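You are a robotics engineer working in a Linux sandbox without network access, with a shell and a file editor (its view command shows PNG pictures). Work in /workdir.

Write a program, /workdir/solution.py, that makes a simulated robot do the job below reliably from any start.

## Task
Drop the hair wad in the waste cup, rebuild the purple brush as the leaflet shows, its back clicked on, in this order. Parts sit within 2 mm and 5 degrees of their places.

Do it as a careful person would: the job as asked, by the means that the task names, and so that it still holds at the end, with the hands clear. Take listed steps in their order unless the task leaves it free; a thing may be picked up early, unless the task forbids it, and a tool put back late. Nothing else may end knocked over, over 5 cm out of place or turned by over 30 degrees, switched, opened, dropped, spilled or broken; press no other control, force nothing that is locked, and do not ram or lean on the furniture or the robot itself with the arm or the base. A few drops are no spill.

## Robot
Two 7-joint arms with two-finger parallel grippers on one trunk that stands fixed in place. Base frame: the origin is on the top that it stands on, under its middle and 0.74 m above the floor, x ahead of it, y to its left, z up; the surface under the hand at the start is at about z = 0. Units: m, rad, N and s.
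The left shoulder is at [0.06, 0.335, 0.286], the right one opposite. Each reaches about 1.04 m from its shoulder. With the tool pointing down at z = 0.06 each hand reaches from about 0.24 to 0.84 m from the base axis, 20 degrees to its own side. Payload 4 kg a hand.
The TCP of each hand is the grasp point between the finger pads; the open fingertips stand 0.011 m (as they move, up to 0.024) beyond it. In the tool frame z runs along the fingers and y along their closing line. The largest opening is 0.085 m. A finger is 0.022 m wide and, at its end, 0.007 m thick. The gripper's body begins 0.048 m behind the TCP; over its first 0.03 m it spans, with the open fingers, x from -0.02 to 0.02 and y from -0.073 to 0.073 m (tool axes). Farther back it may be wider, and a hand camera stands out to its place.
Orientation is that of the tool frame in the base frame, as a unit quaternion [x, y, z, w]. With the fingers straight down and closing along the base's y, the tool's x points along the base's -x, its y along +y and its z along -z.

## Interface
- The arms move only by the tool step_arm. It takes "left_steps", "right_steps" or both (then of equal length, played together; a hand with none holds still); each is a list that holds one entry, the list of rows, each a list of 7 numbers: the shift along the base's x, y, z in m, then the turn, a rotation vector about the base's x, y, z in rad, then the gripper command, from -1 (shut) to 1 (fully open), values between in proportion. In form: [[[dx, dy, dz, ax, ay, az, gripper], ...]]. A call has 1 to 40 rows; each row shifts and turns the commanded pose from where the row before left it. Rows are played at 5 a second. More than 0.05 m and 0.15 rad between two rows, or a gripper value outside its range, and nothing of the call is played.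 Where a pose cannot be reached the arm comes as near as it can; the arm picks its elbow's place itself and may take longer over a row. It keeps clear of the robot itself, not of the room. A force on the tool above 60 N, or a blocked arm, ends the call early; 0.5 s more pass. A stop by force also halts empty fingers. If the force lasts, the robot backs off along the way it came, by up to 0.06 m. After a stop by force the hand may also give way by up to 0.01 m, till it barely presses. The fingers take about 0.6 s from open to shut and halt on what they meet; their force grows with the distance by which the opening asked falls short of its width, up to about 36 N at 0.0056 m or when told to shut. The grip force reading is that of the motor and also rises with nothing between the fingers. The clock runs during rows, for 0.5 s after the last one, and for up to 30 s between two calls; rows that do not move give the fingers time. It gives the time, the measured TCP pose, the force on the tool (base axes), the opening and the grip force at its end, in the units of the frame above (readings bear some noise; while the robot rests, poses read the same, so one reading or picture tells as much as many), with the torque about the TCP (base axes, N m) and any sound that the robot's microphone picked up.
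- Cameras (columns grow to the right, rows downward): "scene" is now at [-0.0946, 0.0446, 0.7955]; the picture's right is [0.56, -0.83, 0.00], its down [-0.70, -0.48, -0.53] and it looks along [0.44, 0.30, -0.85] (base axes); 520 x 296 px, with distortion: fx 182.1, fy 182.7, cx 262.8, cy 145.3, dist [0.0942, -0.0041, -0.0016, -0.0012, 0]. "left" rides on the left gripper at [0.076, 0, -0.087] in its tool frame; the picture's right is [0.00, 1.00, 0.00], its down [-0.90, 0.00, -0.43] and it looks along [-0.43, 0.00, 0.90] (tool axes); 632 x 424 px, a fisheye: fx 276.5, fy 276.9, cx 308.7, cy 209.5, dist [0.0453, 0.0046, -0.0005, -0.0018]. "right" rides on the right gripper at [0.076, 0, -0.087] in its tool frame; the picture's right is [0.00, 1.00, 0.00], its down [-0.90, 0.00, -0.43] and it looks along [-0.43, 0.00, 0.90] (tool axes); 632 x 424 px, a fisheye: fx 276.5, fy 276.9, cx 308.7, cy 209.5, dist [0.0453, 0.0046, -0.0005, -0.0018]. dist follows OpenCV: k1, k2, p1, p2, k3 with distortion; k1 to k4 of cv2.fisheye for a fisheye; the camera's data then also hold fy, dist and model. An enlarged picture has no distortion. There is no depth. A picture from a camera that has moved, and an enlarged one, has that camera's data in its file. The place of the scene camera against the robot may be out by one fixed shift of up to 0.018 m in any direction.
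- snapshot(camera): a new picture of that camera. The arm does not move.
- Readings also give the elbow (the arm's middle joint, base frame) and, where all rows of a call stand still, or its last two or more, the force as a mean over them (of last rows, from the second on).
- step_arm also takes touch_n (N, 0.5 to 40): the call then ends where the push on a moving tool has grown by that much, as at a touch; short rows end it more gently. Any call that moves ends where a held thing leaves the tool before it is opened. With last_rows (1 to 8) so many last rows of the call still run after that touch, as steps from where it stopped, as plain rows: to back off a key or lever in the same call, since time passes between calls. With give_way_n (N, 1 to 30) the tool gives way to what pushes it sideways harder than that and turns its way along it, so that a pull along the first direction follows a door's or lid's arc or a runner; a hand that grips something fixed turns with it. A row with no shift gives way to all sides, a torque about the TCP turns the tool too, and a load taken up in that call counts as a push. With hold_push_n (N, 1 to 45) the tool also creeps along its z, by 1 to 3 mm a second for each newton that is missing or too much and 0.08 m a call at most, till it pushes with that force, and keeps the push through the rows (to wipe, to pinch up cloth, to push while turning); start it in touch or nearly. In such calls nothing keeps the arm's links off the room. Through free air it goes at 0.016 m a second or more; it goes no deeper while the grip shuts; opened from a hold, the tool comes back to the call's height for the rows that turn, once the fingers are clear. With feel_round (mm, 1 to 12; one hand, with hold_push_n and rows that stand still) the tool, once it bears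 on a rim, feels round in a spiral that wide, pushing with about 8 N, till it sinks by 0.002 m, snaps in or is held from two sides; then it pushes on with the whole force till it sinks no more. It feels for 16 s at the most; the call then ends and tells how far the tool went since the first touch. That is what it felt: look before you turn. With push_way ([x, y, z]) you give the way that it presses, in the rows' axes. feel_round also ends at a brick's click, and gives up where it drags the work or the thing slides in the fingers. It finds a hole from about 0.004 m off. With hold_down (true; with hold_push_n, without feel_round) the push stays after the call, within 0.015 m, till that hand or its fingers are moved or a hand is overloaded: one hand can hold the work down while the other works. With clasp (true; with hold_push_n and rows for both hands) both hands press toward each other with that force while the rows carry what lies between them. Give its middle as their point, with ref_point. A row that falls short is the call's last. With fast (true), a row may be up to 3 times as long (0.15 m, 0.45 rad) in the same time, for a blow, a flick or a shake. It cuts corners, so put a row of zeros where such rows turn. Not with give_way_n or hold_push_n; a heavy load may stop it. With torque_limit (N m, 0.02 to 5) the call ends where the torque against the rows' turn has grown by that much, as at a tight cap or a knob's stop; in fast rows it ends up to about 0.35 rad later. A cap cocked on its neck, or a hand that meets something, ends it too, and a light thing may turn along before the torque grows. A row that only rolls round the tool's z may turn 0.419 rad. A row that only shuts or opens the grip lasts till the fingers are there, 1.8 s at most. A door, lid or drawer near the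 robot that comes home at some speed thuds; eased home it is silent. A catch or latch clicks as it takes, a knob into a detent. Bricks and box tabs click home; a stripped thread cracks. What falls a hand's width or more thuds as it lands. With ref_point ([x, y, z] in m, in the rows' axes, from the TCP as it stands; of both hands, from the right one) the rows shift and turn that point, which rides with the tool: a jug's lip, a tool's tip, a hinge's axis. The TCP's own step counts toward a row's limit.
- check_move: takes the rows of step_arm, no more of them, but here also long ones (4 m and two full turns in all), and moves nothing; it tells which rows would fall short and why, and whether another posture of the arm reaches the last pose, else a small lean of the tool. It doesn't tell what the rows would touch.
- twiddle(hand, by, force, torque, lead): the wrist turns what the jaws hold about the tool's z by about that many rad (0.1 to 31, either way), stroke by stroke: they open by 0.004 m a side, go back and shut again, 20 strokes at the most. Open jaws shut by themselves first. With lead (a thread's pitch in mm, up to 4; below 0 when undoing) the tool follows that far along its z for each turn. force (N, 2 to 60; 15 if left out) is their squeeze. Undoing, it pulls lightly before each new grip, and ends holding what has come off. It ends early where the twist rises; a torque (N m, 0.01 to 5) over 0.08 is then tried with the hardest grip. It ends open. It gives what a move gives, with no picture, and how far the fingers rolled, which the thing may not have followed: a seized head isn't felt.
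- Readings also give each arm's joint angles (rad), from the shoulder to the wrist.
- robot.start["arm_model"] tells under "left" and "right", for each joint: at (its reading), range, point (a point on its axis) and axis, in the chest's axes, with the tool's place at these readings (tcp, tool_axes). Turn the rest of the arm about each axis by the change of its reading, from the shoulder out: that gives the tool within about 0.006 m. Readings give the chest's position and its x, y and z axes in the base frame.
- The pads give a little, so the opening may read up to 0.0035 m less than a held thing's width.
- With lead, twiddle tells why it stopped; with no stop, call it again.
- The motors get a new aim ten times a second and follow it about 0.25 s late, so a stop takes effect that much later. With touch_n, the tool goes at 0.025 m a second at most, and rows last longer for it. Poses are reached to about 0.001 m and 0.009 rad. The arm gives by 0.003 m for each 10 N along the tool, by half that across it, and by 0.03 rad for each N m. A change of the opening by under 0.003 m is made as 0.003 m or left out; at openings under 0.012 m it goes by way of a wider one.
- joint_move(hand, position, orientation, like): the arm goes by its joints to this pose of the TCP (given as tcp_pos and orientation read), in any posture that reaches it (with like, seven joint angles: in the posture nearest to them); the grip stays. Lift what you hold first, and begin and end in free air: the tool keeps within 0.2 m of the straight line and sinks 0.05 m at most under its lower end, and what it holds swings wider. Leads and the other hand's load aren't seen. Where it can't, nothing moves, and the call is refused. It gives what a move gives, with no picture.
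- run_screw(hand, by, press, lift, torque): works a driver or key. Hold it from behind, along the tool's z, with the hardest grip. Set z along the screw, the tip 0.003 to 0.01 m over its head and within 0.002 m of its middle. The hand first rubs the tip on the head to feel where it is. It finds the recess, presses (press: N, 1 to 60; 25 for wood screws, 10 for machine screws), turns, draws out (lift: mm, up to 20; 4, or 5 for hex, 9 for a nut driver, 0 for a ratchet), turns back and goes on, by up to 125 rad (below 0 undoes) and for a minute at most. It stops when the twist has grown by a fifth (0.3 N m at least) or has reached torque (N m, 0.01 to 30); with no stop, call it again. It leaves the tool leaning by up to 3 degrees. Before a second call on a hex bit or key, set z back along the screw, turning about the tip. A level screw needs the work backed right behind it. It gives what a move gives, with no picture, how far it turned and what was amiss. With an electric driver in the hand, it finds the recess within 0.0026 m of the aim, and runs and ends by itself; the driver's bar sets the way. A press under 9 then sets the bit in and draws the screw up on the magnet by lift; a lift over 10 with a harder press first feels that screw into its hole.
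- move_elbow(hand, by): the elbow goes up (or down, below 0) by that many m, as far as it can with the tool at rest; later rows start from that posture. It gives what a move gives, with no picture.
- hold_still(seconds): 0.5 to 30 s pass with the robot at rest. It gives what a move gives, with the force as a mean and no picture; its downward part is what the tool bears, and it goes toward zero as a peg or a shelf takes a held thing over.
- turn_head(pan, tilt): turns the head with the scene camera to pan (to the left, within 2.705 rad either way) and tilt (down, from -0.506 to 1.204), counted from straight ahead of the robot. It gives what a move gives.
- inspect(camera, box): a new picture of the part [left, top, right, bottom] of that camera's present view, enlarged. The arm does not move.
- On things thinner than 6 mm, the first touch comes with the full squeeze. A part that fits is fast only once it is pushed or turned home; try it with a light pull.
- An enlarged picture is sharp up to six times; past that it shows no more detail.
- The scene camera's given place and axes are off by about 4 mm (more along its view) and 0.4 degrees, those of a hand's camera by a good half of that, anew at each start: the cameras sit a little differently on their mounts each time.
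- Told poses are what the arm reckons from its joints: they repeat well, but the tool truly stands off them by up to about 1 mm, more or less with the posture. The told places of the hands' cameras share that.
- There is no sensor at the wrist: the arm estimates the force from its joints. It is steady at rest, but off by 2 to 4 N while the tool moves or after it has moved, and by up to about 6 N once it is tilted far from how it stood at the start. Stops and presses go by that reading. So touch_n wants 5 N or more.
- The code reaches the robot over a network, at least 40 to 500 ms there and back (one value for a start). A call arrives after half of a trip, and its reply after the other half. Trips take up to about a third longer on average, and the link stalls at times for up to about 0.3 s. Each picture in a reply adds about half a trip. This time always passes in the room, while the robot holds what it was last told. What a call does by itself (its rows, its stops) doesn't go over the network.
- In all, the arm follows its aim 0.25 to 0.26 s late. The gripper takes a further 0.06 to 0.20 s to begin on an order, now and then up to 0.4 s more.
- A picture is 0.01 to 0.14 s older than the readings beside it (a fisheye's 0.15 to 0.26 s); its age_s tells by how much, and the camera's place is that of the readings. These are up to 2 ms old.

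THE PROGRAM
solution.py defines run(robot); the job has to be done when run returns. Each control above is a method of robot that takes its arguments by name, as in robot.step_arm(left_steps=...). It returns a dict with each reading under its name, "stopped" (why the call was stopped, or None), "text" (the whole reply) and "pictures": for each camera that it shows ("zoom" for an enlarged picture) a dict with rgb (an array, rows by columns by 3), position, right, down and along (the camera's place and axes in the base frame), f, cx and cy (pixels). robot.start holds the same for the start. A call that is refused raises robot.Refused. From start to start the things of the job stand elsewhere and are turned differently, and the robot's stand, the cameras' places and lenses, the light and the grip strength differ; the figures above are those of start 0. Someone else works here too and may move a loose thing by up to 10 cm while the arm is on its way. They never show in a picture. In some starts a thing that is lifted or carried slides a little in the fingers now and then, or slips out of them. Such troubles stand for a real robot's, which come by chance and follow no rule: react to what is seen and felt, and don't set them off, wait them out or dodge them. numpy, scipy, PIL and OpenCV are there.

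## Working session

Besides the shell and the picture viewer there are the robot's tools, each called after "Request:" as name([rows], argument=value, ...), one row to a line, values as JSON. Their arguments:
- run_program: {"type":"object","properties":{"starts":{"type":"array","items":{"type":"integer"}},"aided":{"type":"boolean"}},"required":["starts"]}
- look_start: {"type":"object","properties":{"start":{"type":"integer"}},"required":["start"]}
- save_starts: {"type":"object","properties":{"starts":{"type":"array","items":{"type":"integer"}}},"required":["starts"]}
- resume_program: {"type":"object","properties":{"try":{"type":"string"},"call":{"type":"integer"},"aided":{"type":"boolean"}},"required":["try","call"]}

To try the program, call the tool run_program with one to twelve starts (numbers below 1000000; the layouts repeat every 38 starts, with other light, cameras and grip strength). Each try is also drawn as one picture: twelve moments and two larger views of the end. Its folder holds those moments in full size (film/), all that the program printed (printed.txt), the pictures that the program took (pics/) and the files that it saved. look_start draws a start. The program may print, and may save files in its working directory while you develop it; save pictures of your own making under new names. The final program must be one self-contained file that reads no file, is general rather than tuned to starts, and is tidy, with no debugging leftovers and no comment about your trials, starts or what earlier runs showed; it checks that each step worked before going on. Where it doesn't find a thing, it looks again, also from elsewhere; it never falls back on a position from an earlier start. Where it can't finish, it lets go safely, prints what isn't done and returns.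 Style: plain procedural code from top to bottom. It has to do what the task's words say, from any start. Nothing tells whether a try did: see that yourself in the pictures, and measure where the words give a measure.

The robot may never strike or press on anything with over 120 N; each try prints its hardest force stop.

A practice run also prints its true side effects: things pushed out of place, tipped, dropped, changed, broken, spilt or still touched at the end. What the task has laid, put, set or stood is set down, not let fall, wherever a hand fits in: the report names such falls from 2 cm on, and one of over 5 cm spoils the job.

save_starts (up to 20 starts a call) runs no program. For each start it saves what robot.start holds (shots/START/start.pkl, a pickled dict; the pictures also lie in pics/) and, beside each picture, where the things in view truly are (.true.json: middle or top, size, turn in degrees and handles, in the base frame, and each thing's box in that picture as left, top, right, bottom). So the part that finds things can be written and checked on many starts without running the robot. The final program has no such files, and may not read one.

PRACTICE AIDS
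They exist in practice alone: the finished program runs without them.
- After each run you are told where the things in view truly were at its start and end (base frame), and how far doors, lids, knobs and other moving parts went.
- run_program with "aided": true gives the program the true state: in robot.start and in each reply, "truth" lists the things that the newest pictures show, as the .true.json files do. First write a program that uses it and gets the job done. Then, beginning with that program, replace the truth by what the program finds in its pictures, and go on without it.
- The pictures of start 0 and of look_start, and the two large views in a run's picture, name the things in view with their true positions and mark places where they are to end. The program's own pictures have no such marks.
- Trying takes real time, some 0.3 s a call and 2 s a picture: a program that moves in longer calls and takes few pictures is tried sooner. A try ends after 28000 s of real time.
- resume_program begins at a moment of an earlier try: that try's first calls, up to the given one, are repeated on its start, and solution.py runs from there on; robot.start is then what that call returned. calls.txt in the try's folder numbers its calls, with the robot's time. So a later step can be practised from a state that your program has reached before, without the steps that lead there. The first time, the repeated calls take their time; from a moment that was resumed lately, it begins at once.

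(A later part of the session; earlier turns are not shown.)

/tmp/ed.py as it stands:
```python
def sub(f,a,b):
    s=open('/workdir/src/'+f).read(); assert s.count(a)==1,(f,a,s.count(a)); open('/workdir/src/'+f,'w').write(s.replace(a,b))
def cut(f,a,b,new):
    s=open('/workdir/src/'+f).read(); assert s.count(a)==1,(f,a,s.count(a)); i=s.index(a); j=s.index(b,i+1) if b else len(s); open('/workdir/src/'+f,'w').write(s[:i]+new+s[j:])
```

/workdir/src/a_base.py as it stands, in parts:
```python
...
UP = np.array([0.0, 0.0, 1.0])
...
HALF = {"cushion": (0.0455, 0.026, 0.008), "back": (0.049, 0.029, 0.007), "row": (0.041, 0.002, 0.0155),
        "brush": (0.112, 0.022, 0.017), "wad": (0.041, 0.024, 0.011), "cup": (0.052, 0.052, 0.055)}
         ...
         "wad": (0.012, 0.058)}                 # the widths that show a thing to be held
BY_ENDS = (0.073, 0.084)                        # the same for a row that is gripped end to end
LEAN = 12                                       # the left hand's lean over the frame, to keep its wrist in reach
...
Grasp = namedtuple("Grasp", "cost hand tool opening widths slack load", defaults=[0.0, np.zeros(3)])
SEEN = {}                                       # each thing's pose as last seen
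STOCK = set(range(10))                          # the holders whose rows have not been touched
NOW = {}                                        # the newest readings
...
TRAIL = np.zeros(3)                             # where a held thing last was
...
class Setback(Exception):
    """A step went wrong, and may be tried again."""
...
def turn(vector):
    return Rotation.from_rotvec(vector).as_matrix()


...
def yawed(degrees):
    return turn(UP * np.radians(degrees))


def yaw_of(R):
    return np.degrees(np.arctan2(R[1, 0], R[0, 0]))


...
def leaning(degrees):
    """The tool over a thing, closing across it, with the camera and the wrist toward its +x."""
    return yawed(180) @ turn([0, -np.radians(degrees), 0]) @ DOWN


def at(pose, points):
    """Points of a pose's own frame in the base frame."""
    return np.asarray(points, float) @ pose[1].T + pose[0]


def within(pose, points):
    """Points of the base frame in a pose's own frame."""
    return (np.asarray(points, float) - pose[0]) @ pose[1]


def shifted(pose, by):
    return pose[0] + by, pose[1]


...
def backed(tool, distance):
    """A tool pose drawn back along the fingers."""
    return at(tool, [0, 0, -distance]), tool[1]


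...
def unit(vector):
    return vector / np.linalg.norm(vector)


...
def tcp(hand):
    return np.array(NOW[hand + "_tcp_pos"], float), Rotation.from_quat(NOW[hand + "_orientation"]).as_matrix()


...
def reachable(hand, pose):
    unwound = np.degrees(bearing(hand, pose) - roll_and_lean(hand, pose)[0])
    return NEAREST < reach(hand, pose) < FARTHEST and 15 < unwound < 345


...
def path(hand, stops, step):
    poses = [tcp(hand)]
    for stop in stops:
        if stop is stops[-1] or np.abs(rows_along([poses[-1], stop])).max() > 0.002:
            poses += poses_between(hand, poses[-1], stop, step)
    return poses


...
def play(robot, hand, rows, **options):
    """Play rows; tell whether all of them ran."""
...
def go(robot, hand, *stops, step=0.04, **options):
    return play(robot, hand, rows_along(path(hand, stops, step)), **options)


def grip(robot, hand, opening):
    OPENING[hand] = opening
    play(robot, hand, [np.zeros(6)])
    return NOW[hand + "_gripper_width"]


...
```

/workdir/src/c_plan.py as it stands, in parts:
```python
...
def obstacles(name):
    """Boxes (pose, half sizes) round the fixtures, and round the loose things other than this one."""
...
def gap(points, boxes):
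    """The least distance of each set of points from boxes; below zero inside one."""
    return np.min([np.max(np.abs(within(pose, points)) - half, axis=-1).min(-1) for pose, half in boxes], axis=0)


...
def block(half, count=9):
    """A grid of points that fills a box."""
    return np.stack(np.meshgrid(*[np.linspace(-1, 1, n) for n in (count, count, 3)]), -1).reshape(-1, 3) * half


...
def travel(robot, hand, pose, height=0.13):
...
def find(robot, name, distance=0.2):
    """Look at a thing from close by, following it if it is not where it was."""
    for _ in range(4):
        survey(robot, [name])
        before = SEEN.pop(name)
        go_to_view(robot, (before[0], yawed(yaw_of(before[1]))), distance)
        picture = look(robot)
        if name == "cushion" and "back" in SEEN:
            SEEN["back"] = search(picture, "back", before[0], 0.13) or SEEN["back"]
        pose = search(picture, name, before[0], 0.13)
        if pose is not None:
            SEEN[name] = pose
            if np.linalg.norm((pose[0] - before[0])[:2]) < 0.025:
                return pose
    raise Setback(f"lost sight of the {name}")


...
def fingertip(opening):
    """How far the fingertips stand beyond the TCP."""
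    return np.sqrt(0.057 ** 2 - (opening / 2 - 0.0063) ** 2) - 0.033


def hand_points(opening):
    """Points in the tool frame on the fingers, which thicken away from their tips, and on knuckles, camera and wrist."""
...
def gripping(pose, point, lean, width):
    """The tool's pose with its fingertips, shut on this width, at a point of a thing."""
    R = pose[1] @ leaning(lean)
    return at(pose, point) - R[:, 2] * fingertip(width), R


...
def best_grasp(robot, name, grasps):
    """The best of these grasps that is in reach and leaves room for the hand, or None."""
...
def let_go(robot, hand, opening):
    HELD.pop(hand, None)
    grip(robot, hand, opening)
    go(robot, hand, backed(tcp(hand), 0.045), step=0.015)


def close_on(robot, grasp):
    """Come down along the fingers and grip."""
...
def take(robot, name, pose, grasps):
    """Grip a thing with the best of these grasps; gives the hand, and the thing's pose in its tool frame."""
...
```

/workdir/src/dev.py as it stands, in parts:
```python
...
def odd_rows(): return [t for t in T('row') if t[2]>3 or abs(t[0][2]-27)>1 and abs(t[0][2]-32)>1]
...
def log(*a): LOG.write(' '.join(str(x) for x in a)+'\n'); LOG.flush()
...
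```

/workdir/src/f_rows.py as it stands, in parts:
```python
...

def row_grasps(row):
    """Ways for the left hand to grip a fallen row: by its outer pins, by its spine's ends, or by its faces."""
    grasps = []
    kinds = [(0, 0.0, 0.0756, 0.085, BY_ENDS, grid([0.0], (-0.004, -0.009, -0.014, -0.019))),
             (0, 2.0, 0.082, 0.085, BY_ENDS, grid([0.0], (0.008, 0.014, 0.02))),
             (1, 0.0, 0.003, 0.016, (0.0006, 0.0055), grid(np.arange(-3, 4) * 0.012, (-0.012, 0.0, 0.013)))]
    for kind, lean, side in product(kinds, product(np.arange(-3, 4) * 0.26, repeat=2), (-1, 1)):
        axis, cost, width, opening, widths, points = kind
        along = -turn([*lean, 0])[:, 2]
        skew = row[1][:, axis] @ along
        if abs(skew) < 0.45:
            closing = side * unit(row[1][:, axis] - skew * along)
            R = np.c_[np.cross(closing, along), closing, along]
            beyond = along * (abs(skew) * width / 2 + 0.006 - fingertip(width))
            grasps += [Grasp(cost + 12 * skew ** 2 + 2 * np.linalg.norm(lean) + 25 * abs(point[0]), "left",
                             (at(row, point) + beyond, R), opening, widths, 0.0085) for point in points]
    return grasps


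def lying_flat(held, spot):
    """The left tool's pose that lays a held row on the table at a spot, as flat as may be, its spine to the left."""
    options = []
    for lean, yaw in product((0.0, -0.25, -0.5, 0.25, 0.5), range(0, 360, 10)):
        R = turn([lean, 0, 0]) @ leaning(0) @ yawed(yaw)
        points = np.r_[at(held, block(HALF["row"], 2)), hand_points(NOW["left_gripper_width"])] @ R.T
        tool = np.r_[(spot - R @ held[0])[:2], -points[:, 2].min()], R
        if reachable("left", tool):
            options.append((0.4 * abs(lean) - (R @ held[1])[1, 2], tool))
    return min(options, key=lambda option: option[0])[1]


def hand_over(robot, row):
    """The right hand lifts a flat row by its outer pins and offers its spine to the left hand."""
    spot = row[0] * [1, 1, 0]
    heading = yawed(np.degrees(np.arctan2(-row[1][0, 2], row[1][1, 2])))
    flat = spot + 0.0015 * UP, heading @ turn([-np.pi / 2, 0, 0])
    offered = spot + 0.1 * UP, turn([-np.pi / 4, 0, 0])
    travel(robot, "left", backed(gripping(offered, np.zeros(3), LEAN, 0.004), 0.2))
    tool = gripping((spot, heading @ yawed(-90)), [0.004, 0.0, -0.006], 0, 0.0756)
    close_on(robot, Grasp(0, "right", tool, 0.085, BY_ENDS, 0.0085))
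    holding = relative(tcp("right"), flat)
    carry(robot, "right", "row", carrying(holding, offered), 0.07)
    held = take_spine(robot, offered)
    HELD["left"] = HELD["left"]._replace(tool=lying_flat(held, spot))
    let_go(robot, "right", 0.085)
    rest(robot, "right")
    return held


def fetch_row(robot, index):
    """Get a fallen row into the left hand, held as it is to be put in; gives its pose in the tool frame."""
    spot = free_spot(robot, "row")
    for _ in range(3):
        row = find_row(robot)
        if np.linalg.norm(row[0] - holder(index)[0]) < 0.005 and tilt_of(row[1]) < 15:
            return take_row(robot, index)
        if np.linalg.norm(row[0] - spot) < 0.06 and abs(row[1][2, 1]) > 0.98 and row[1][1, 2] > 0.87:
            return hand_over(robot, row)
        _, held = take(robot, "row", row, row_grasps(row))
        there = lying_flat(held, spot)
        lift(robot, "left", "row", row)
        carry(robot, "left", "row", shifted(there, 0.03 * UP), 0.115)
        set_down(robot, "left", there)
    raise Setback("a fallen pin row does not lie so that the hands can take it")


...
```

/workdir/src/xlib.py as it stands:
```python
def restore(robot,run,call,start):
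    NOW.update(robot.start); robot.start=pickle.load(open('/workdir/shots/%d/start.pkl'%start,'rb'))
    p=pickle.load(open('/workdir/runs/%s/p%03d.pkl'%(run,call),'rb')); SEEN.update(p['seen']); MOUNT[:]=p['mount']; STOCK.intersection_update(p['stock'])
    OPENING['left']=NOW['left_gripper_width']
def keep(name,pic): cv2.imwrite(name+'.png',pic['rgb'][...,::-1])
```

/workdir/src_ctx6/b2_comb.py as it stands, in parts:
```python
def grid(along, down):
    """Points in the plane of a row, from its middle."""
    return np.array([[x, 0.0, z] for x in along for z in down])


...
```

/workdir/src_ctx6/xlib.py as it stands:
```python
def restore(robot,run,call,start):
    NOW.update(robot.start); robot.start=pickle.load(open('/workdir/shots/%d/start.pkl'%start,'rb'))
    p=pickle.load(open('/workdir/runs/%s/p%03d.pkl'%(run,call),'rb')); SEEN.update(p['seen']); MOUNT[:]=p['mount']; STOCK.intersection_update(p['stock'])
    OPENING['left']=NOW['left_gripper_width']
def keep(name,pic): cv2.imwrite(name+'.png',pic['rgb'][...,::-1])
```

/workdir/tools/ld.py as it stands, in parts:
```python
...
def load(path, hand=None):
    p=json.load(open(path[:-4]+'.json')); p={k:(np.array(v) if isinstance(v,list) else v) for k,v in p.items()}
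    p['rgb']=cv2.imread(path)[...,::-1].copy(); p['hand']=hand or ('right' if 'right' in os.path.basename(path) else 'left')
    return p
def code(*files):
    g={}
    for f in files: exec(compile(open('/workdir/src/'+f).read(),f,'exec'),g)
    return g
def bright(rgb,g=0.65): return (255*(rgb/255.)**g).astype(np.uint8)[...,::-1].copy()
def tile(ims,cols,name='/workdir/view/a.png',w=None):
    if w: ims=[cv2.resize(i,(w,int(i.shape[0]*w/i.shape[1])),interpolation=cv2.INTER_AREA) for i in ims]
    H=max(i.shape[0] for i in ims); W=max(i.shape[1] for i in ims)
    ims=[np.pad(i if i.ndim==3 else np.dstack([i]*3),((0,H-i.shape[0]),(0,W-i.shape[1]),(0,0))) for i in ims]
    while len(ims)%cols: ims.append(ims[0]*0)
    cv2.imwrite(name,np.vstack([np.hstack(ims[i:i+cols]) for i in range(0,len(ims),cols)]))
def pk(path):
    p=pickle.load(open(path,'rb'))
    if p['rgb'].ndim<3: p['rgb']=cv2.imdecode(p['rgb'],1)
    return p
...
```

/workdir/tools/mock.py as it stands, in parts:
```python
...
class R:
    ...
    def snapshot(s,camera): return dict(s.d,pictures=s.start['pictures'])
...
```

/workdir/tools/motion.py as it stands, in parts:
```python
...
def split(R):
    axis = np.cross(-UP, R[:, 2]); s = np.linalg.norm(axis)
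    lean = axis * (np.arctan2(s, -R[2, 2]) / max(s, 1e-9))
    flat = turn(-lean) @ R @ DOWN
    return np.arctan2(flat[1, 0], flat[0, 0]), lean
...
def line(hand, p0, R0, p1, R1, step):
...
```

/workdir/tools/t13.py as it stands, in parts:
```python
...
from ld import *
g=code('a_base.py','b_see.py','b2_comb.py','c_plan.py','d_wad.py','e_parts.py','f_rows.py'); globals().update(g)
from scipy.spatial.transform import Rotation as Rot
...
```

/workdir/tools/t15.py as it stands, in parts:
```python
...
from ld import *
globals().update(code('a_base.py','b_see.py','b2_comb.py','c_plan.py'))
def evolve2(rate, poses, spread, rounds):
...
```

```bash
cd /workdir; grep -v "stop stopped" runs/030_start5/log.txt | cut -c1-220; python3 - <<'E'
import sys; sys.path.insert(0,'tools')
from ld import *
ims=[bright(cv2.imread(f'runs/030_start5/{c}{k}.png')[...,::-1]) for k in (0,1,2) for c in 'ab']
tile(ims,2,w=560)
E
```

```text
   truth [([426, -30, 1], 180.0, 88)]
0 0 -0.002 touch z 0.0106 [0.5, 0.2, 0.6] z1 0.0114 [ 0.    -0.003 -0.   ] [0.5, 1.7, -0.6] w 0.0 [-5.1, -0.6, 25.2] 0.025 after 0.0
   truth [([450, -31, 1], -180.0, 88)]
   truth [([450, -31, 1], -180.0, 88)]
1 0.001 0.0 touch z 0.0107 [0.6, 0.2, 1.9] z1 0.0107 [0.003 0.    0.006] [0.7, -0.1, 1.5] w 0.0 [-4.0, -0.1, 25.6] 0.025 after 0.0
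   truth [([462, -34, 1], 180.0, 88)]
   truth [([461, -34, 1], 180.0, 88)]
2 -0.001 -0.004 touch z 0.0104 [-1.6, 0.1, 5.5] z1 0.0110 [ 0.004  0.001 -0.   ] [-0.6, 1.1, -0.6] w 0.0 [-4.0, -0.4, 25.5] 0.0251 after 0.0
   truth [([471, -38, 1], 179.0, 88)]
   truth [([471, -38, 1], 179.0, 88)]
3 0.002 -0.003 touch z 0.0106 [0.6, 0.4, 2.0] z1 0.0131 [-0.006 -0.006  0.002] [0.3, 1.5, -0.4] w 0.0 [0.2, -0.4, 1.7] 0.0257 after 0.0
   truth [([491, -40, 1], 178.0, 88)]
   truth [([491, -40, 1], 178.0, 88)]
4 -0.002 -0.001 touch z 0.0103 [0.9, 0.8, 1.2] z1 0.0116 [ 0.003 -0.003  0.001] [0.7, 0.4, -0.1] w 0.0 [-4.0, 1.3, 23.6] 0.025 after 0.0
   truth [([499, -44, 1], 178.0, 88)]
   truth [([500, -44, 1], 178.0, 88)]
5 0 -0.005 touch z 0.0104 [0.9, 0.3, 0.5] z1 0.0161 [ 0.001 -0.001 -0.002] [0.7, 0.6, -0.3] w 0.0 [-3.3, 1.4, 15.8] 0.0251 after 0.0
   truth [([515, -48, 1], 178.0, 88)]
   truth [([511, -48, 1], 178.0, 88)]
6 0.003 -0.002 touch z 0.0104 [2.0, 0.0, 1.6] z1 0.0126 [ 0.003 -0.     0.007] [1.8, 0.5, -0.2] w 0.0 [-0.7, 0.6, 20.5] 0.0251 after 0.0
   truth [([523, -51, 1], 178.0, 88)]
   truth [([523, -51, 1], 178.0, 88)]
7 -0.003 -0.002 touch z 0.0103 [0.5, 0.8, 1.6] z1 0.0127 [0.    0.    0.001] [0.1, 1.1, -0.3] w 0.0 [-4.0, 1.3, 21.2] 0.025 after 0.0
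   truth [([525, -54, 1], 177.0, 88)]
wall {'step_arm': 130, 'snapshot': 24, 'inspect': 23} cpu 3
```

View /workdir/view/a.png

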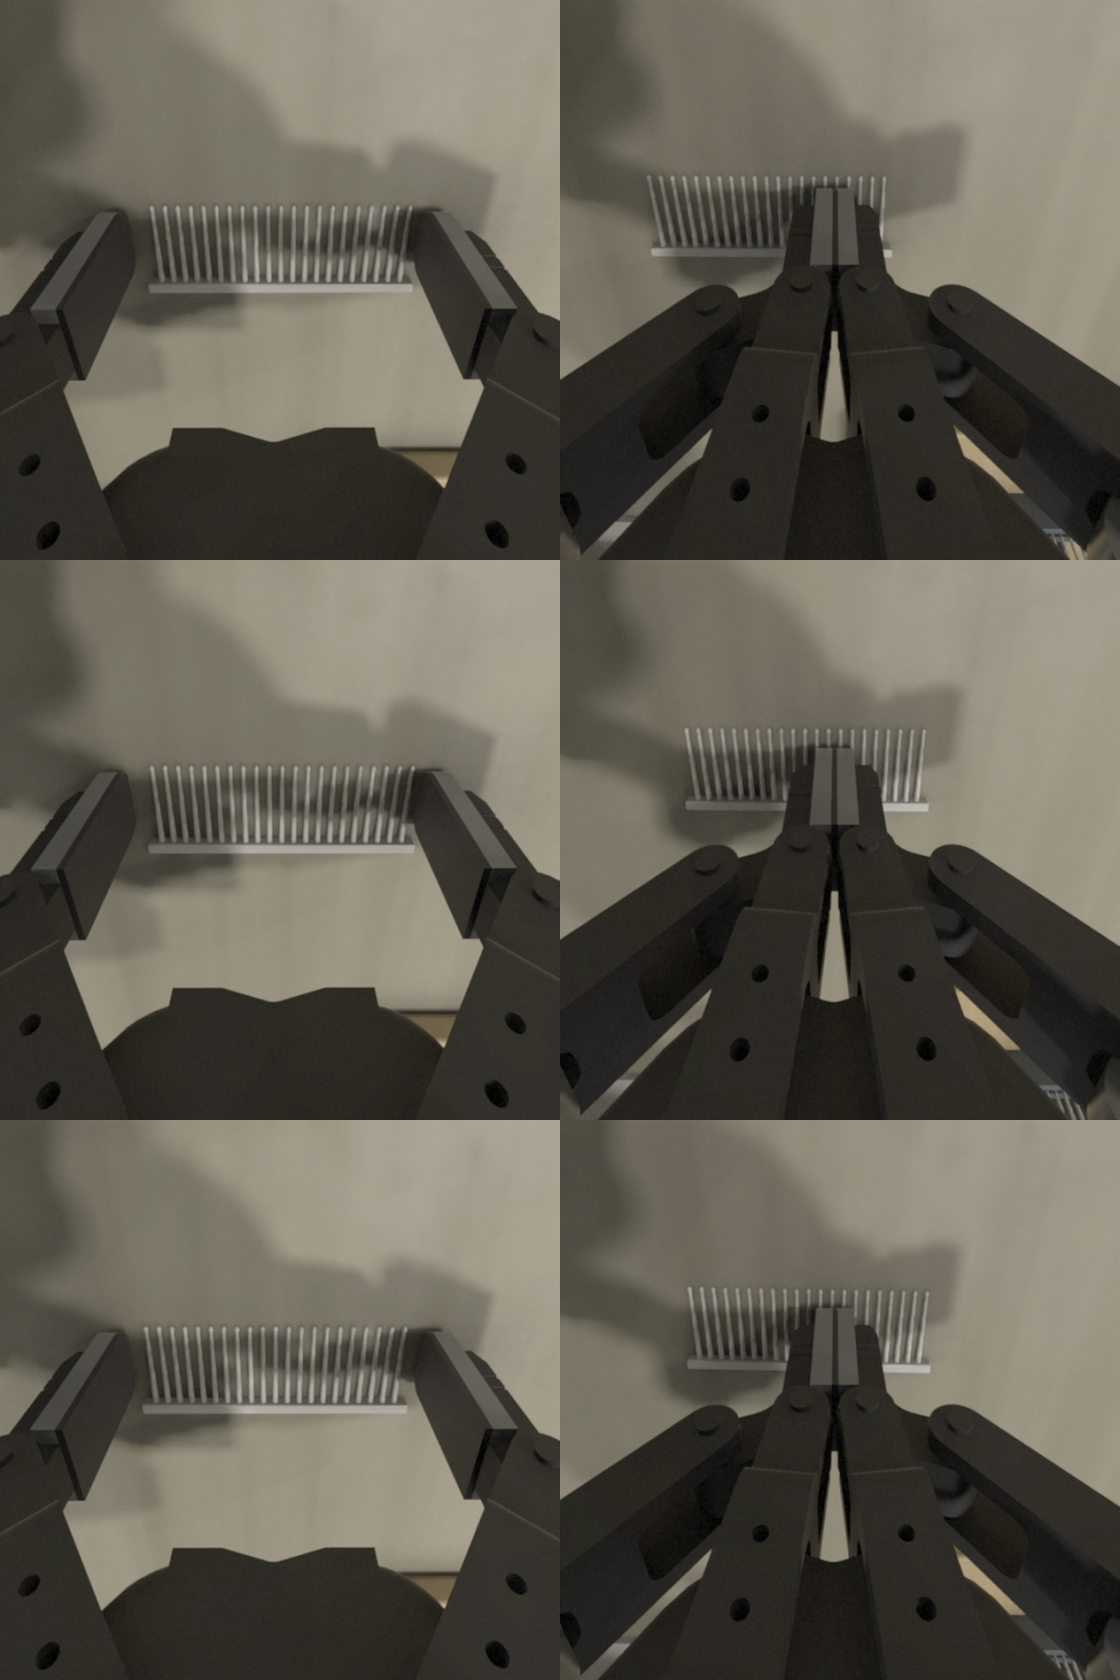

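```bash
cd /workdir; cat > src/x10.py <<'E'
def run(robot):
    restore(robot,'029_start5',138,5)
    travel(robot,'left',(np.array([0.43,0.2,0.2]),leaning(0)))
    def truth():
        robot.snapshot(camera='right'); t=odd_rows(); log('   truth',t); return np.array(t[0][0])/1000,yawed((t[0][1]+90)%180-90)
    travel(robot,'right',(np.array([0.42,-0.03,0.1]),yawed(-90)@leaning(0)))
    for k,(dx,dz,op,slide) in enumerate([(0.003,0,0.0775,0.012),(-0.003,0.001,0.0775,0.012),(0.002,-0.001,0.0775,0.012),(0,0,0.075,0),(0.002,0,0.0745,0),(-0.002,0,0.074,0),(0,0,0.073,0),(0,0,0.072,0)]):
        grip(robot,'right',0.085)
        row=truth()
        R=row[1]@yawed(-90)@leaning(0); p=at(row,[dx,-0.004,0])*[1,1,0]+UP*(fingertip(0.085)+0.0015+dz)
        travel(robot,'right',(p+0.03*UP,R),0.0)
        go(robot,'right',(p,R),step=0.005,touch_n=7)
        w=grip(robot,'right',op); g=NOW['right_grasp_force']; f2=NOW['right_force']; z2=tcp('right')[0][2]; w2=None
        if slide:
            grip(robot,'right',0.085); p=p+row[1][:,1]*slide-0.001*UP; go(robot,'right',(p,R),step=0.005); w2=grip(robot,'right',0.0)
        go(robot,'right',shifted(tcp('right'),0.03*UP),step=0.01)
        log(k,dx,op,'w',w,g,w2,f2,z2,'after',NOW['right_gripper_width']); truth()
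        go(robot,'right',(np.r_[p[:2],z2+0.001],R),step=0.005,touch_n=6)
        grip(robot,'right',0.085); go(robot,'right',shifted(tcp('right'),0.07*UP))
    for point,way,force in [([0,0,0],[0.03,0,0],4),([0,0.013,0],[-0.03,0,0],4),([0,0,0],[0,0.03,0],4),([0,0.013,0],[0,-0.03,0],8)]:
        row=truth(); grip(robot,'right',0.0)
        R=row[1]@yawed(-90)@leaning(0); p=at(row,point)*[1,1,0]+UP*(fingertip(0)-0.004)
        travel(robot,'right',(p+0.03*UP,R),0.0)
        go(robot,'right',(p,R),step=0.003,touch_n=6); z=tcp('right')[0]
        play(robot,'right',[np.zeros(6)]*3+[np.r_[np.array(way)/10,0,0,0]]*10,hold_push_n=force)
        log('drag',point,way,z,tcp('right')[0],NOW['right_force'])
        go(robot,'right',shifted(tcp('right'),0.07*UP))
    truth()
E
tools/build.sh g_main.py xlib.py x10.py dev.py
```

```text
(no output)
```

Request:
resume_program(try="029_start5", call=138, aided=true)

```text
start 5: the program ran to its end; ended at 385 s after 116 calls; force stops 0; side effects: none; picture: runs/031_start5/film.png
truly, at the start (base frame, m): hair wad middle [0.373, 0.615, 0.051], turned 0.0 degrees; waste cup top [0.33, 0.723, 0.016], turned -90.0 degrees; red brush cushion middle [0.196, 0.231, 0.02], turned 163.0 degrees; pin row middle [0.352, 0.505, 0.027], turned 0.0 degrees; pin row middle [0.352, 0.463, 0.027], turned 0.0 degrees; pin row middle [0.352, 0.421, 0.027], turned 0.0 degrees; pin row middle [0.352, 0.379, 0.027], turned 0.0 degrees; pin row middle [0.352, 0.337, 0.027], turned 0.0 degrees; pin row middle [0.352, 0.295, 0.027], turned 0.0 degrees; pin row middle [0.352, 0.253, 0.027], turned 0.0 degrees; pin row middle [0.352, 0.211, 0.027], turned 0.0 degrees; pin row middle [0.352, 0.169, 0.027], turned 0.0 degrees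; pin row middle [0.352, 0.127, 0.027], turned 0.0 degrees; purple brush back middle [0.236, 0.068, 0.018], turned 160.0 degrees; purple brush handle middle [0.245, 0.405, 0.043], turned -90.0 degrees; brush leaflet middle [0.559, 0.389, 0.133], turned -90.0 degrees
truly, at the end (base frame, m): red brush cushion middle [0.245, 0.471, 0.04], turned 90.0 degrees; pin row middle [0.457, -0.039, 0.001], turned 177.0 degrees; pin row middle [0.352, 0.463, 0.027], turned 0.0 degrees; pin row middle [0.352, 0.421, 0.027], turned 0.0 degrees; pin row middle [0.352, 0.379, 0.027], turned 0.0 degrees; pin row middle [0.352, 0.337, 0.027], turned 0.0 degrees; pin row middle [0.352, 0.295, 0.027], turned 0.0 degrees; pin row middle [0.352, 0.253, 0.027], turned 0.0 degrees; pin row middle [0.352, 0.211, 0.027], turned 0.0 degrees; pin row middle [0.352, 0.169, 0.027], turned 0.0 degrees; pin row middle [0.352, 0.127, 0.027], turned 0.0 degrees; purple brush back middle [0.236, 0.068, 0.018], turned 160.0 degrees; brush leaflet middle [0.559, 0.389, 0.133], turned -90.0 degrees; purple brush handle middle [0.245, 0.406, 0.043], turned -90.0 degrees; brush board middle [0.3, 0.425, 0.023], turned -90.0 degrees; yellow t-shirt middle [0.153, -0.135, 0.035], its own corners (two of the hem, then the upper outer ends) [[0.073, -0.129, 0.002], [0.152, -0.109, 0.001], [0.171, -0.233, 0.001], [0.093, -0.062, 0.003]], the middle of its top edge [0.246, -0.187, 0.002], 18% lying open
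```

```bash
cd /workdir; grep -v "stop stopped" runs/031_start5/log.txt | cut -c1-220 | uniq
```

```text
   truth [([426, -30, 1], 180.0, 88)]
0 0.003 0.0775 w 0.0785 1.0 0.0819 [0.1, 1.6, 1.1] 0.0132 after 0.0819
   truth [([430, -31, 30], 179.0, 88)]
   truth [([429, -31, 1], 179.0, 88)]
1 -0.003 0.0775 w 0.0785 0.4 0.0 [1.1, 1.7, 2.0] 0.0141 after 0.0
   truth [([437, -35, 1], 179.0, 88)]
   truth [([439, -37, 1], 179.0, 88)]
2 0.002 0.0775 w 0.0785 1.1 0.0819 [0.1, 0.7, 2.4] 0.0129 after 0.0819
   truth [([442, -37, 30], 178.0, 88)]
   truth [([441, -37, 1], 178.0, 88)]
3 0 0.075 w 0.0755 2.1 None [0.3, 0.3, 3.0] 0.0142 after 0.0755
   truth [([442, -37, 30], 178.0, 88)]
   truth [([442, -37, 1], 178.0, 88)]
4 0.002 0.0745 w 0.0748 1.1 None [1.5, 0.4, 2.7] 0.0154 after 0.0745
   truth [([445, -38, 1], 178.0, 88)]
5 -0.002 0.074 w 0.0728 10.2 None [0.0, 1.8, 7.0] 0.0165 after 0.0748
   truth [([442, -37, 1], 178.0, 88)]
6 0 0.073 w 0.0731 0.1 None [-0.4, 1.2, 2.3] 0.0166 after 0.0731
   truth [([453, -37, 1], 178.0, 88)]
7 0 0.072 w 0.0724 1.3 None [0.1, -0.5, 5.7] 0.0167 after 0.0721
   truth [([454, -37, 1], 178.0, 88)]
drag [0, 0, 0] [0.03, 0, 0] [ 0.4545 -0.0361  0.0268] [ 0.4839 -0.0361  0.0258] [-1.5, 1.0, 4.3]
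   truth [([483, -37, 1], 178.0, 88)]
drag [0, 0.013, 0] [-0.03, 0, 0] [ 0.4838 -0.0233  0.0271] [ 0.4544 -0.0235  0.0271] [1.6, 0.6, 5.6]
   truth [([457, -39, 1], 177.0, 88)]
drag [0, 0, 0] [0, 0.03, 0] [ 0.4576 -0.0387  0.0259] [ 0.4574 -0.0096  0.0259] [1.1, -0.3, 4.3]
   truth [([456, -10, 1], 177.0, 88)]
drag [0, 0.013, 0] [0, -0.03, 0] [0.4571 0.0029 0.0273] [ 0.4579 -0.0241  0.0267] [-0.4, 2.9, 9.0]
   truth [([457, -39, 1], 177.0, 88)]
wall {'step_arm': 159, 'snapshot': 30} cpu 2
```

```bash
cd /workdir
python3 - <<'E'
import sys; sys.path.insert(0,'tools')
from ld import *
ims=[]
for d,n in (('029_start0',146),('029_start11',110),('029_start14',117)):
    fs=[f for f in sorted(glob.glob(f'runs/{d}/p*.pkl')) if int(f[-7:-4])<=n][-3:]
    ims+=[bright(pk(f)['rgb']) for f in fs]
tile(ims,3,w=480)
E
```

```text
(no output)
```

View /workdir/view/a.png

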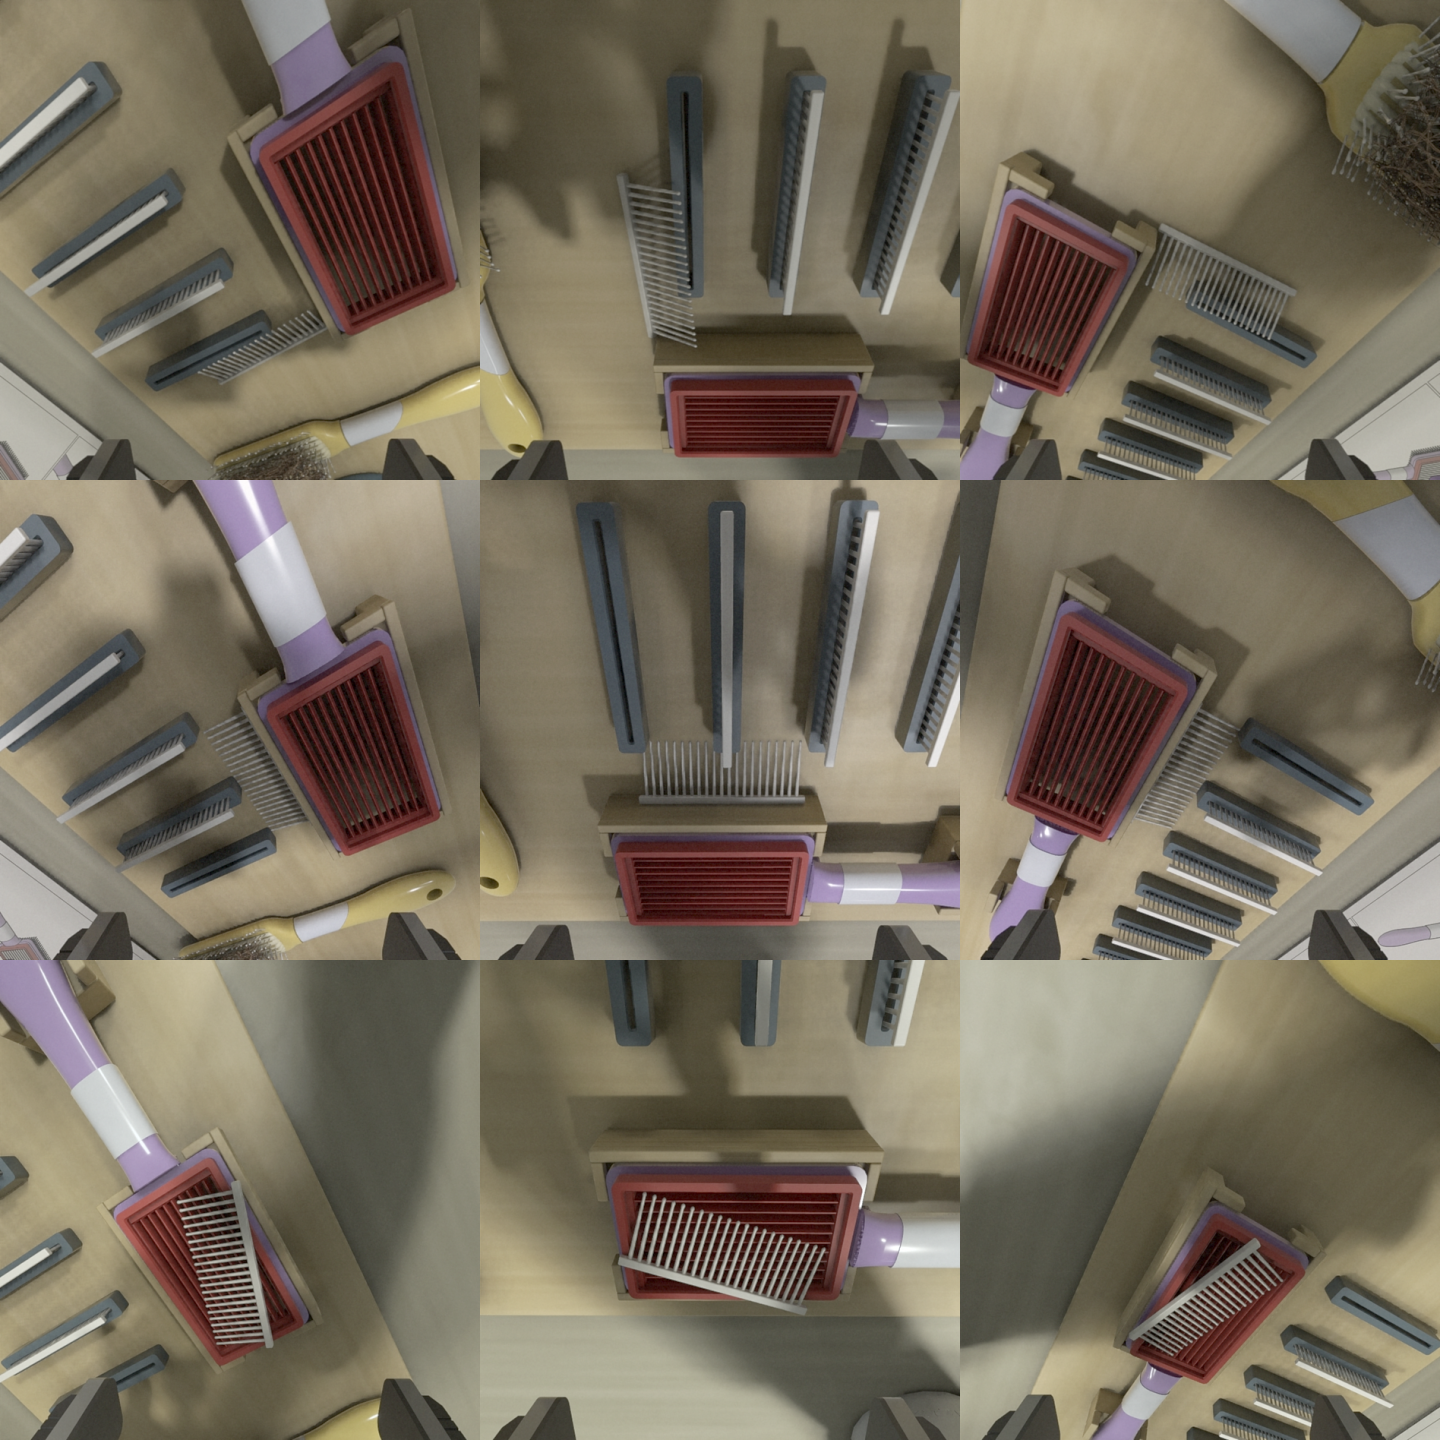

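```bash
cd /workdir; python3 - <<'E'
import sys; sys.path.insert(0,'tools')
from ed import *
cut('f_rows.py','def row_grasps','def lying_flat','''def approaches(axis):
    """Tool orientations that close about along an axis, each with what speaks against it and its skew."""
    for levelling, lean, side in product((0.0, 0.5, 1.0), np.radians(np.arange(-45, 46, 7.5)), (-1, 1)):
        closing = side * unit(axis * [1, 1, 1.001 - levelling])
        along = turn(closing * lean) @ unit(closing * closing[2] - UP)
        skew = np.linalg.norm(np.cross(axis, closing))
        if skew < 0.45 and along[2] < -0.7 and (skew > 0.05 or not levelling):
            yield 12 * skew ** 2 + 2 * np.arccos(-along[2]), skew, np.c_[np.cross(closing, along), closing, along]


def row_grasps(row, kinds):
    """Ways for the left hand to grip a fallen row."""
    grasps = []
    for cost, axis, points, opening, widths, slack in kinds:
        for (awkward, skew, R), point, aside in product(approaches(row[1][:, axis]), points, (0.0, -0.007, 0.007)):
            beyond = [aside, 0.0, skew * np.mean(widths) / 2 + 0.007 - fingertip(np.mean(widths))]
            grasps.append(Grasp(cost + awkward + 25 * abs(point[0]) + 40 * abs(aside), "left",
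                                (at(row, point) + R @ beyond, R), opening, widths, slack))
    return grasps


def row_holds(row):
    """Grasps by the outer pins, which need room beneath them, by the spine's ends, and by the faces."""
    return row_grasps(row, [(0.0, 0, grid([0.0], (0.0, -0.011)), 0.085, (0.073, 0.084), 0.003),
                            (0.5, 0, grid([0.0], [0.014]), 0.085, SPINE, 0.009),
                            (0.0, 1, grid(np.arange(-2, 3) * 0.016, (-0.013, 0.014)), 0.016, (0.0006, 0.0055), 0.005)])


def drag_row(robot, row):
    """Drag a row that can't be gripped where it lies, under the shut fingertips, to where it can."""
    touches = [(0.0, 0, grid(np.arange(-2, 3) * 0.015, (0.0, 0.012)), 0.0, (0.0, 0.0), 0.012)]
    touch, boxes = best_grasp(robot, "row", row_grasps(row, touches)), obstacles("row")
    if touch is not None:
        points = np.r_[at(row, block(HALF["row"]) * [0.95, 0, 0.85]), at(backed(touch.tool, 0.012), hand_points(0.0))]
        for far, yaw in product((0.02, 0.04, 0.07, 0.1), yaw_of(row[1]) + np.array([0, 180, 90, -90, 45, -45, 135, -135])):
            shift = far * yawed(yaw)[:, 0]
            room = gap(points + np.linspace(0, 1, 11)[:, None, None] * shift, boxes)
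            if (room.min() > min(room[0] - 0.001, 0.0) and reachable("left", shifted(touch.tool, shift))
                    and best_grasp(robot, "row", row_holds(shifted(row, shift))) is not None):
                grip(robot, "left", 0.0)
                travel(robot, "left", backed(touch.tool, 0.04))
                go(robot, "left", touch.tool, step=0.003, touch_n=6)
                play(robot, "left", [np.zeros(6)] * 3 + [np.r_[shift / 25, 0, 0, 0]] * 25, hold_push_n=4)
                TRAIL[:] = row[0] + shift
                return let_go(robot, "left", 0.0)
    raise Setback("no room to grip a fallen pin row")


''')
sub('f_rows.py','''    tool = gripping((spot, heading @ yawed(-90)), [0.004, 0.0, -0.006], 0, 0.0756)
    close_on(robot, Grasp(0, "right", tool, 0.085, BY_ENDS, 0.0085))
''','''    at_pins, at_spine = [gripping((spot, heading @ yawed(-90)), [x, 0.0, -0.004], 0, 0.085) for x in (0.004, -0.009)]
    grip(robot, "right", 0.085)
    travel(robot, "right", backed(at_pins, 0.04))
    go(robot, "right", at_pins, step=0.005, touch_n=7)
    grip(robot, "right", 0.0765)
    grip(robot, "right", 0.085)
    close_on(robot, Grasp(0, "right", at_spine, 0.085, SPINE, 0.006))
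''')
sub('f_rows.py','''The right hand lifts a flat row by its outer pins and offers its spine to the left hand.''','''The right hand centres a flat row by its pins, lifts it by its spine's ends and offers it to the left hand.''')
sub('f_rows.py','''        _, held = take(robot, "row", row, row_grasps(row))
''','''        grasp = best_grasp(robot, "row", row_holds(row))
        if grasp is None:
            drag_row(robot, row)
            continue
        _, held = take(robot, "row", row, [grasp._replace(cost=0.0)])
''')
sub('f_rows.py','for _ in range(3):\n        row = find_row','for _ in range(4):\n        row = find_row')
sub('a_base.py','''BY_ENDS = (0.073, 0.084)                        # the same for a row that is gripped end to end''','''SPINE = (0.08, 0.084)                           # the same for a row that is gripped by its spine's ends''')
E
cat > tools/t16.py <<'E'
import sys,time; sys.path.insert(0,'/workdir/tools')
from ld import *
from collections import Counter
from multiprocessing import Pool
G=code('a_base.py','b_see.py','b2_comb.py','c_plan.py','d_wad.py','e_parts.py','f_rows.py'); globals().update(G)
G['has_way']=lambda *a:True
for n in 'grip travel go play'.split(): G[n]=lambda *a,**k:True
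G['let_go']=lambda *a:'drag'
def one(a):
    k,t,(p,R),fr=a
    F=(np.r_[fr,0.04],yawed(90)); SEEN.clear(); SEEN['frame']=F; SEEN['cushion']=F; SEEN['brush']=(at(F,[0.145,-0.055,-0.011]),np.eye(3))
    STOCK.clear(); STOCK.update(range(k+1,10))
    row=(np.r_[fr,0]+F[1]@(p-R[:,2]*0.0155),F[1]@R); t0=time.time()
    g=best_grasp(None,'row',row_holds(row))
    if g: return ('pins' if g.widths[0]==0.073 else 'spine' if g.widths[0]==0.08 else 'faces'),g.cost,time.time()-t0,row
    try: drag_row(None,row); return 'drag',np.linalg.norm(TRAIL-row[0]),time.time()-t0,row
    except Setback: return 'none',0,time.time()-t0,row
D=pickle.load(open('/workdir/view/drops.pkl','rb'))[::2]
A=[(k,t,p,[(0.245,0.47),(0.295,0.42)][i%2]) for i,(k,t,p) in enumerate(D)]
R=Pool(os.cpu_count()).map(one,A)
print(Counter(r[0] for r in R),'time',np.mean([r[2] for r in R]),max(r[2] for r in R))
for a,r in zip(A,R):
    if r[0] in ('none','drag'): print(r[0],'k',a[0],'%.2f'%r[1],np.round((r[3][0]-np.r_[a[3],0])@yawed(90)*1000),'x',np.round(r[3][1][:,0]@yawed(90),2),'z',np.round(r[3][1][:,2]@yawed(90),2))
pickle.dump((A,R),open('/workdir/view/t16.pkl','wb'))
E
nproc; OMP_NUM_THREADS=1 OPENBLAS_NUM_THREADS=1 timeout 550 python3 tools/t16.py
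```

```text
2multiprocessing.pool.RemoteTraceback: 
"""
Traceback (most recent call last):
  File "/workdir/tools/t16.py", line 14, in one
    g=best_grasp(None,'row',row_holds(row))
  File "c_plan.py", line 252, in best_grasp
  File "c_plan.py", line 64, in route
  File "a_base.py", line 133, in tcp
KeyError: 'left_tcp_pos'
"""

The above exception was the direct cause of the following exception:

Traceback (most recent call last):
  File "/workdir/tools/t16.py", line 20, in <module>
    R=Pool(os.cpu_count()).map(one,A)
KeyError: 'left_tcp_pos'
```

```bash
cd /workdir; sed -i "s/^G\['has_way'\]=lambda \*a:True/G['has_way']=lambda *a:True; G['route']=lambda *a:[]/" tools/t16.py; OMP_NUM_THREADS=1 OPENBLAS_NUM_THREADS=1 timeout 570 python3 tools/t16.py
```

```text
Counter({'spine': 94, 'pins': 34, 'faces': 30, 'drag': 24, 'none': 18}) time 2.0083657348155977 14.105463027954102
none k 0 0.00 [ 72. -84.  13.] x [-0.48  0.88  0.  ] z [0.88 0.48 0.04]
drag k 0 0.02 [ 10. -91.  20.] x [-0.01 -1.    0.  ] z [-0.87  0.01  0.5 ]
none k 0 0.00 [  2. -49.  17.] x [ 1.  0. -0.] z [-0.    0.96  0.27]
drag k 0 0.02 [ 8. 59. 13.] x [ 1.   -0.03  0.  ] z [-0.03 -1.    0.06]
drag k 0 0.02 [ 34. -59.  30.] x [ 0.83 -0.43 -0.36] z [ 0.42  0.9  -0.11]
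drag k 1 0.02 [  9. -74.  29.] x [ 0.37 -0.93 -0.09] z [0.93 0.35 0.13]
drag k 1 0.02 [  9. -74.  29.] x [ 0.5  -0.86 -0.08] z [0.86 0.49 0.16]
drag k 1 0.02 [ 12. -83.  26.] x [ 0.21 -0.98  0.01] z [0.98 0.21 0.03]
none k 2 0.00 [-22. -79.  22.] x [ 0.2  -0.98  0.07] z [0.88 0.21 0.43]
none k 2 0.00 [-37. -49.  17.] x [ 1. -0.  0.] z [-0.    0.96  0.28]
drag k 2 0.02 [-23. -86.  21.] x [ 0.1  -0.99  0.03] z [0.88 0.1  0.47]
none k 3 0.00 [-47. -48.  24.] x [ 0.89 -0.46 -0.  ] z [0.31 0.59 0.74]
none k 4 0.00 [-71. -59.  25.] x [ 0.44 -0.86  0.24] z [ 0.9   0.44 -0.08]
none k 4 0.00 [-69. -54.  22.] x [ 0.67 -0.71  0.21] z [0.72 0.69 0.06]
drag k 4 0.02 [-59. -40.  28.] x [ 0.84 -0.5   0.21] z [0.35 0.79 0.5 ]
drag k 4 0.04 [ 1. 57. 13.] x [ 1. -0.  0.] z [-0.   -1.    0.06]
none k 5 0.00 [-89. -43.  13.] x [ 0.98 -0.2  -0.  ] z [0.2  0.98 0.04]
none k 5 0.00 [-109.  -69.   22.] x [ 0.31 -0.95  0.09] z [0.87 0.32 0.36]
none k 5 0.00 [-65. -39.  24.] x [ 0.89 -0.46  0.  ] z [0.31 0.6  0.74]
none k 5 0.00 [-79. -47.  20.] x [ 0.64 -0.75  0.17] z [0.75 0.66 0.06]
drag k 5 0.02 [-73. -39.  26.] x [ 0.86 -0.48  0.2 ] z [0.38 0.84 0.38]
drag k 6 0.02 [-59. -34.  27.] x [ 0.91 -0.42  0.  ] z [0.06 0.12 0.99]
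none k 6 0.00 [-74. -36.  24.] x [ 0.92 -0.38  0.  ] z [0.26 0.62 0.74]
none k 6 0.00 [-91. -46.  13.] x [ 0.96 -0.3   0.  ] z [0.3  0.95 0.04]
drag k 6 0.02 [-137.  -65.   26.] x [ 0.13 -0.99  0.  ] z [0.99 0.13 0.  ]
drag k 6 0.02 [-61. -33.  27.] x [ 0.9  -0.43  0.  ] z [0.08 0.16 0.98]
drag k 6 0.02 [-25.  -2.  51.] x [ 0.98 -0.18 -0.03] z [ 0.18  0.98 -0.  ]
none k 6 0.00 [-59. -39.  25.] x [ 0.92 -0.39  0.  ] z [0.23 0.55 0.8 ]
drag k 6 0.02 [-138.  -69.   26.] x [ 0.34 -0.94  0.  ] z [0.94 0.34 0.  ]
drag k 6 0.02 [-60. -33.  28.] x [ 0.91 -0.42  0.  ] z [0.03 0.06 1.  ]
drag k 7 0.02 [-59. -34.  27.] x [ 0.93 -0.36 -0.  ] z [-0. -0.  1.]
drag k 7 0.02 [-87. -40.  28.] x [ 0.95 -0.25 -0.19] z [0.31 0.81 0.5 ]
drag k 7 0.04 [-79. -35.  25.] x [ 0.89 -0.43  0.13] z [0.33 0.82 0.47]
none k 7 0.00 [-64. -69.  23.] x [ 0.45 -0.88  0.13] z [-0.85 -0.47 -0.25]
drag k 7 0.02 [-152.  -65.   22.] x [ 0.37 -0.92  0.1 ] z [0.86 0.38 0.34]
drag k 8 0.02 [-65. -32.  27.] x [ 0.94 -0.34  0.  ] z [0.05 0.13 0.99]
drag k 8 0.04 [-134.  -49.   23.] x [ 0.7  -0.69  0.16] z [ 0.71  0.69 -0.13]
none k 8 0.00 [-78. -35.  26.] x [ 0.87 -0.43  0.26] z [0.38 0.9  0.21]
drag k 8 0.02 [-75. -33.  25.] x [ 0.95 -0.31  0.  ] z [0.18 0.54 0.82]
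none k 9 0.00 [-158.  -53.   22.] x [ 0.51 -0.83  0.21] z [0.84 0.54 0.06]
none k 9 0.00 [-160.  -47.   20.] x [ 0.68 -0.71  0.18] z [0.72 0.7  0.06]
drag k 9 0.02 [-135.  -43.   13.] x [ 0.93 -0.36 -0.  ] z [0.35 0.93 0.04]
```

```bash
cd /workdir; cat > tools/t17.py <<'E'
import sys,time; sys.path.insert(0,'/workdir/tools')
from ld import *
G=code('a_base.py','b_see.py','b2_comb.py','c_plan.py','d_wad.py','e_parts.py','f_rows.py'); globals().update(G)
A,R=pickle.load(open('/workdir/view/t16.pkl','rb')); ims=[]
for (k,t,_,fr),r in zip(A,R):
    if r[0]!='none': continue
    F=(np.r_[fr,0.04],yawed(90)); SEEN.clear(); SEEN['frame']=F; SEEN['cushion']=F; SEEN['brush']=(at(F,[0.145,-0.055,-0.011]),np.eye(3))
    STOCK.clear(); STOCK.update(range(k+1,10)); row=r[3]; c=within(F,row[0])
    im=np.full((260,300,3),255,np.uint8)
    px=lambda P:np.int32((within(F,P)-c)[:,:2]*[1700,-1700]+[150,130])
    for pose,half in sorted(obstacles('row')[2:],key=lambda b:b[0][0][2]+b[1][2]):
        h=pose[0][2]+half[2]; cv2.fillConvexPoly(im,cv2.convexHull(px(at(pose,block(half,2)))),[int(255-h*4000)]*3)
    for x in np.linspace(-.037,.037,21): a,b=px(at(row,[[x,0,.014],[x,0,-.0155]])); cv2.line(im,tuple(a),tuple(b),(0,0,255),1)
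    a,b=px(at(row,[[-.041,0,.014],[.041,0,.014]])); cv2.line(im,tuple(a),tuple(b),(0,0,255),4)
    for q in at(row,[[-.041,0,.014],[.041,0,.014],[0,0,-.0155]]): cv2.putText(im,'%.0f'%(q[2]*1000),tuple(px(q[None])[0]),0,0.5,(0,160,0),2)
    cv2.rectangle(im,(0,0),(299,259),(255,0,0)); ims.append(im)
tile(ims,6,w=250)
E
python3 tools/t17.py
```

```text
(no output)
```

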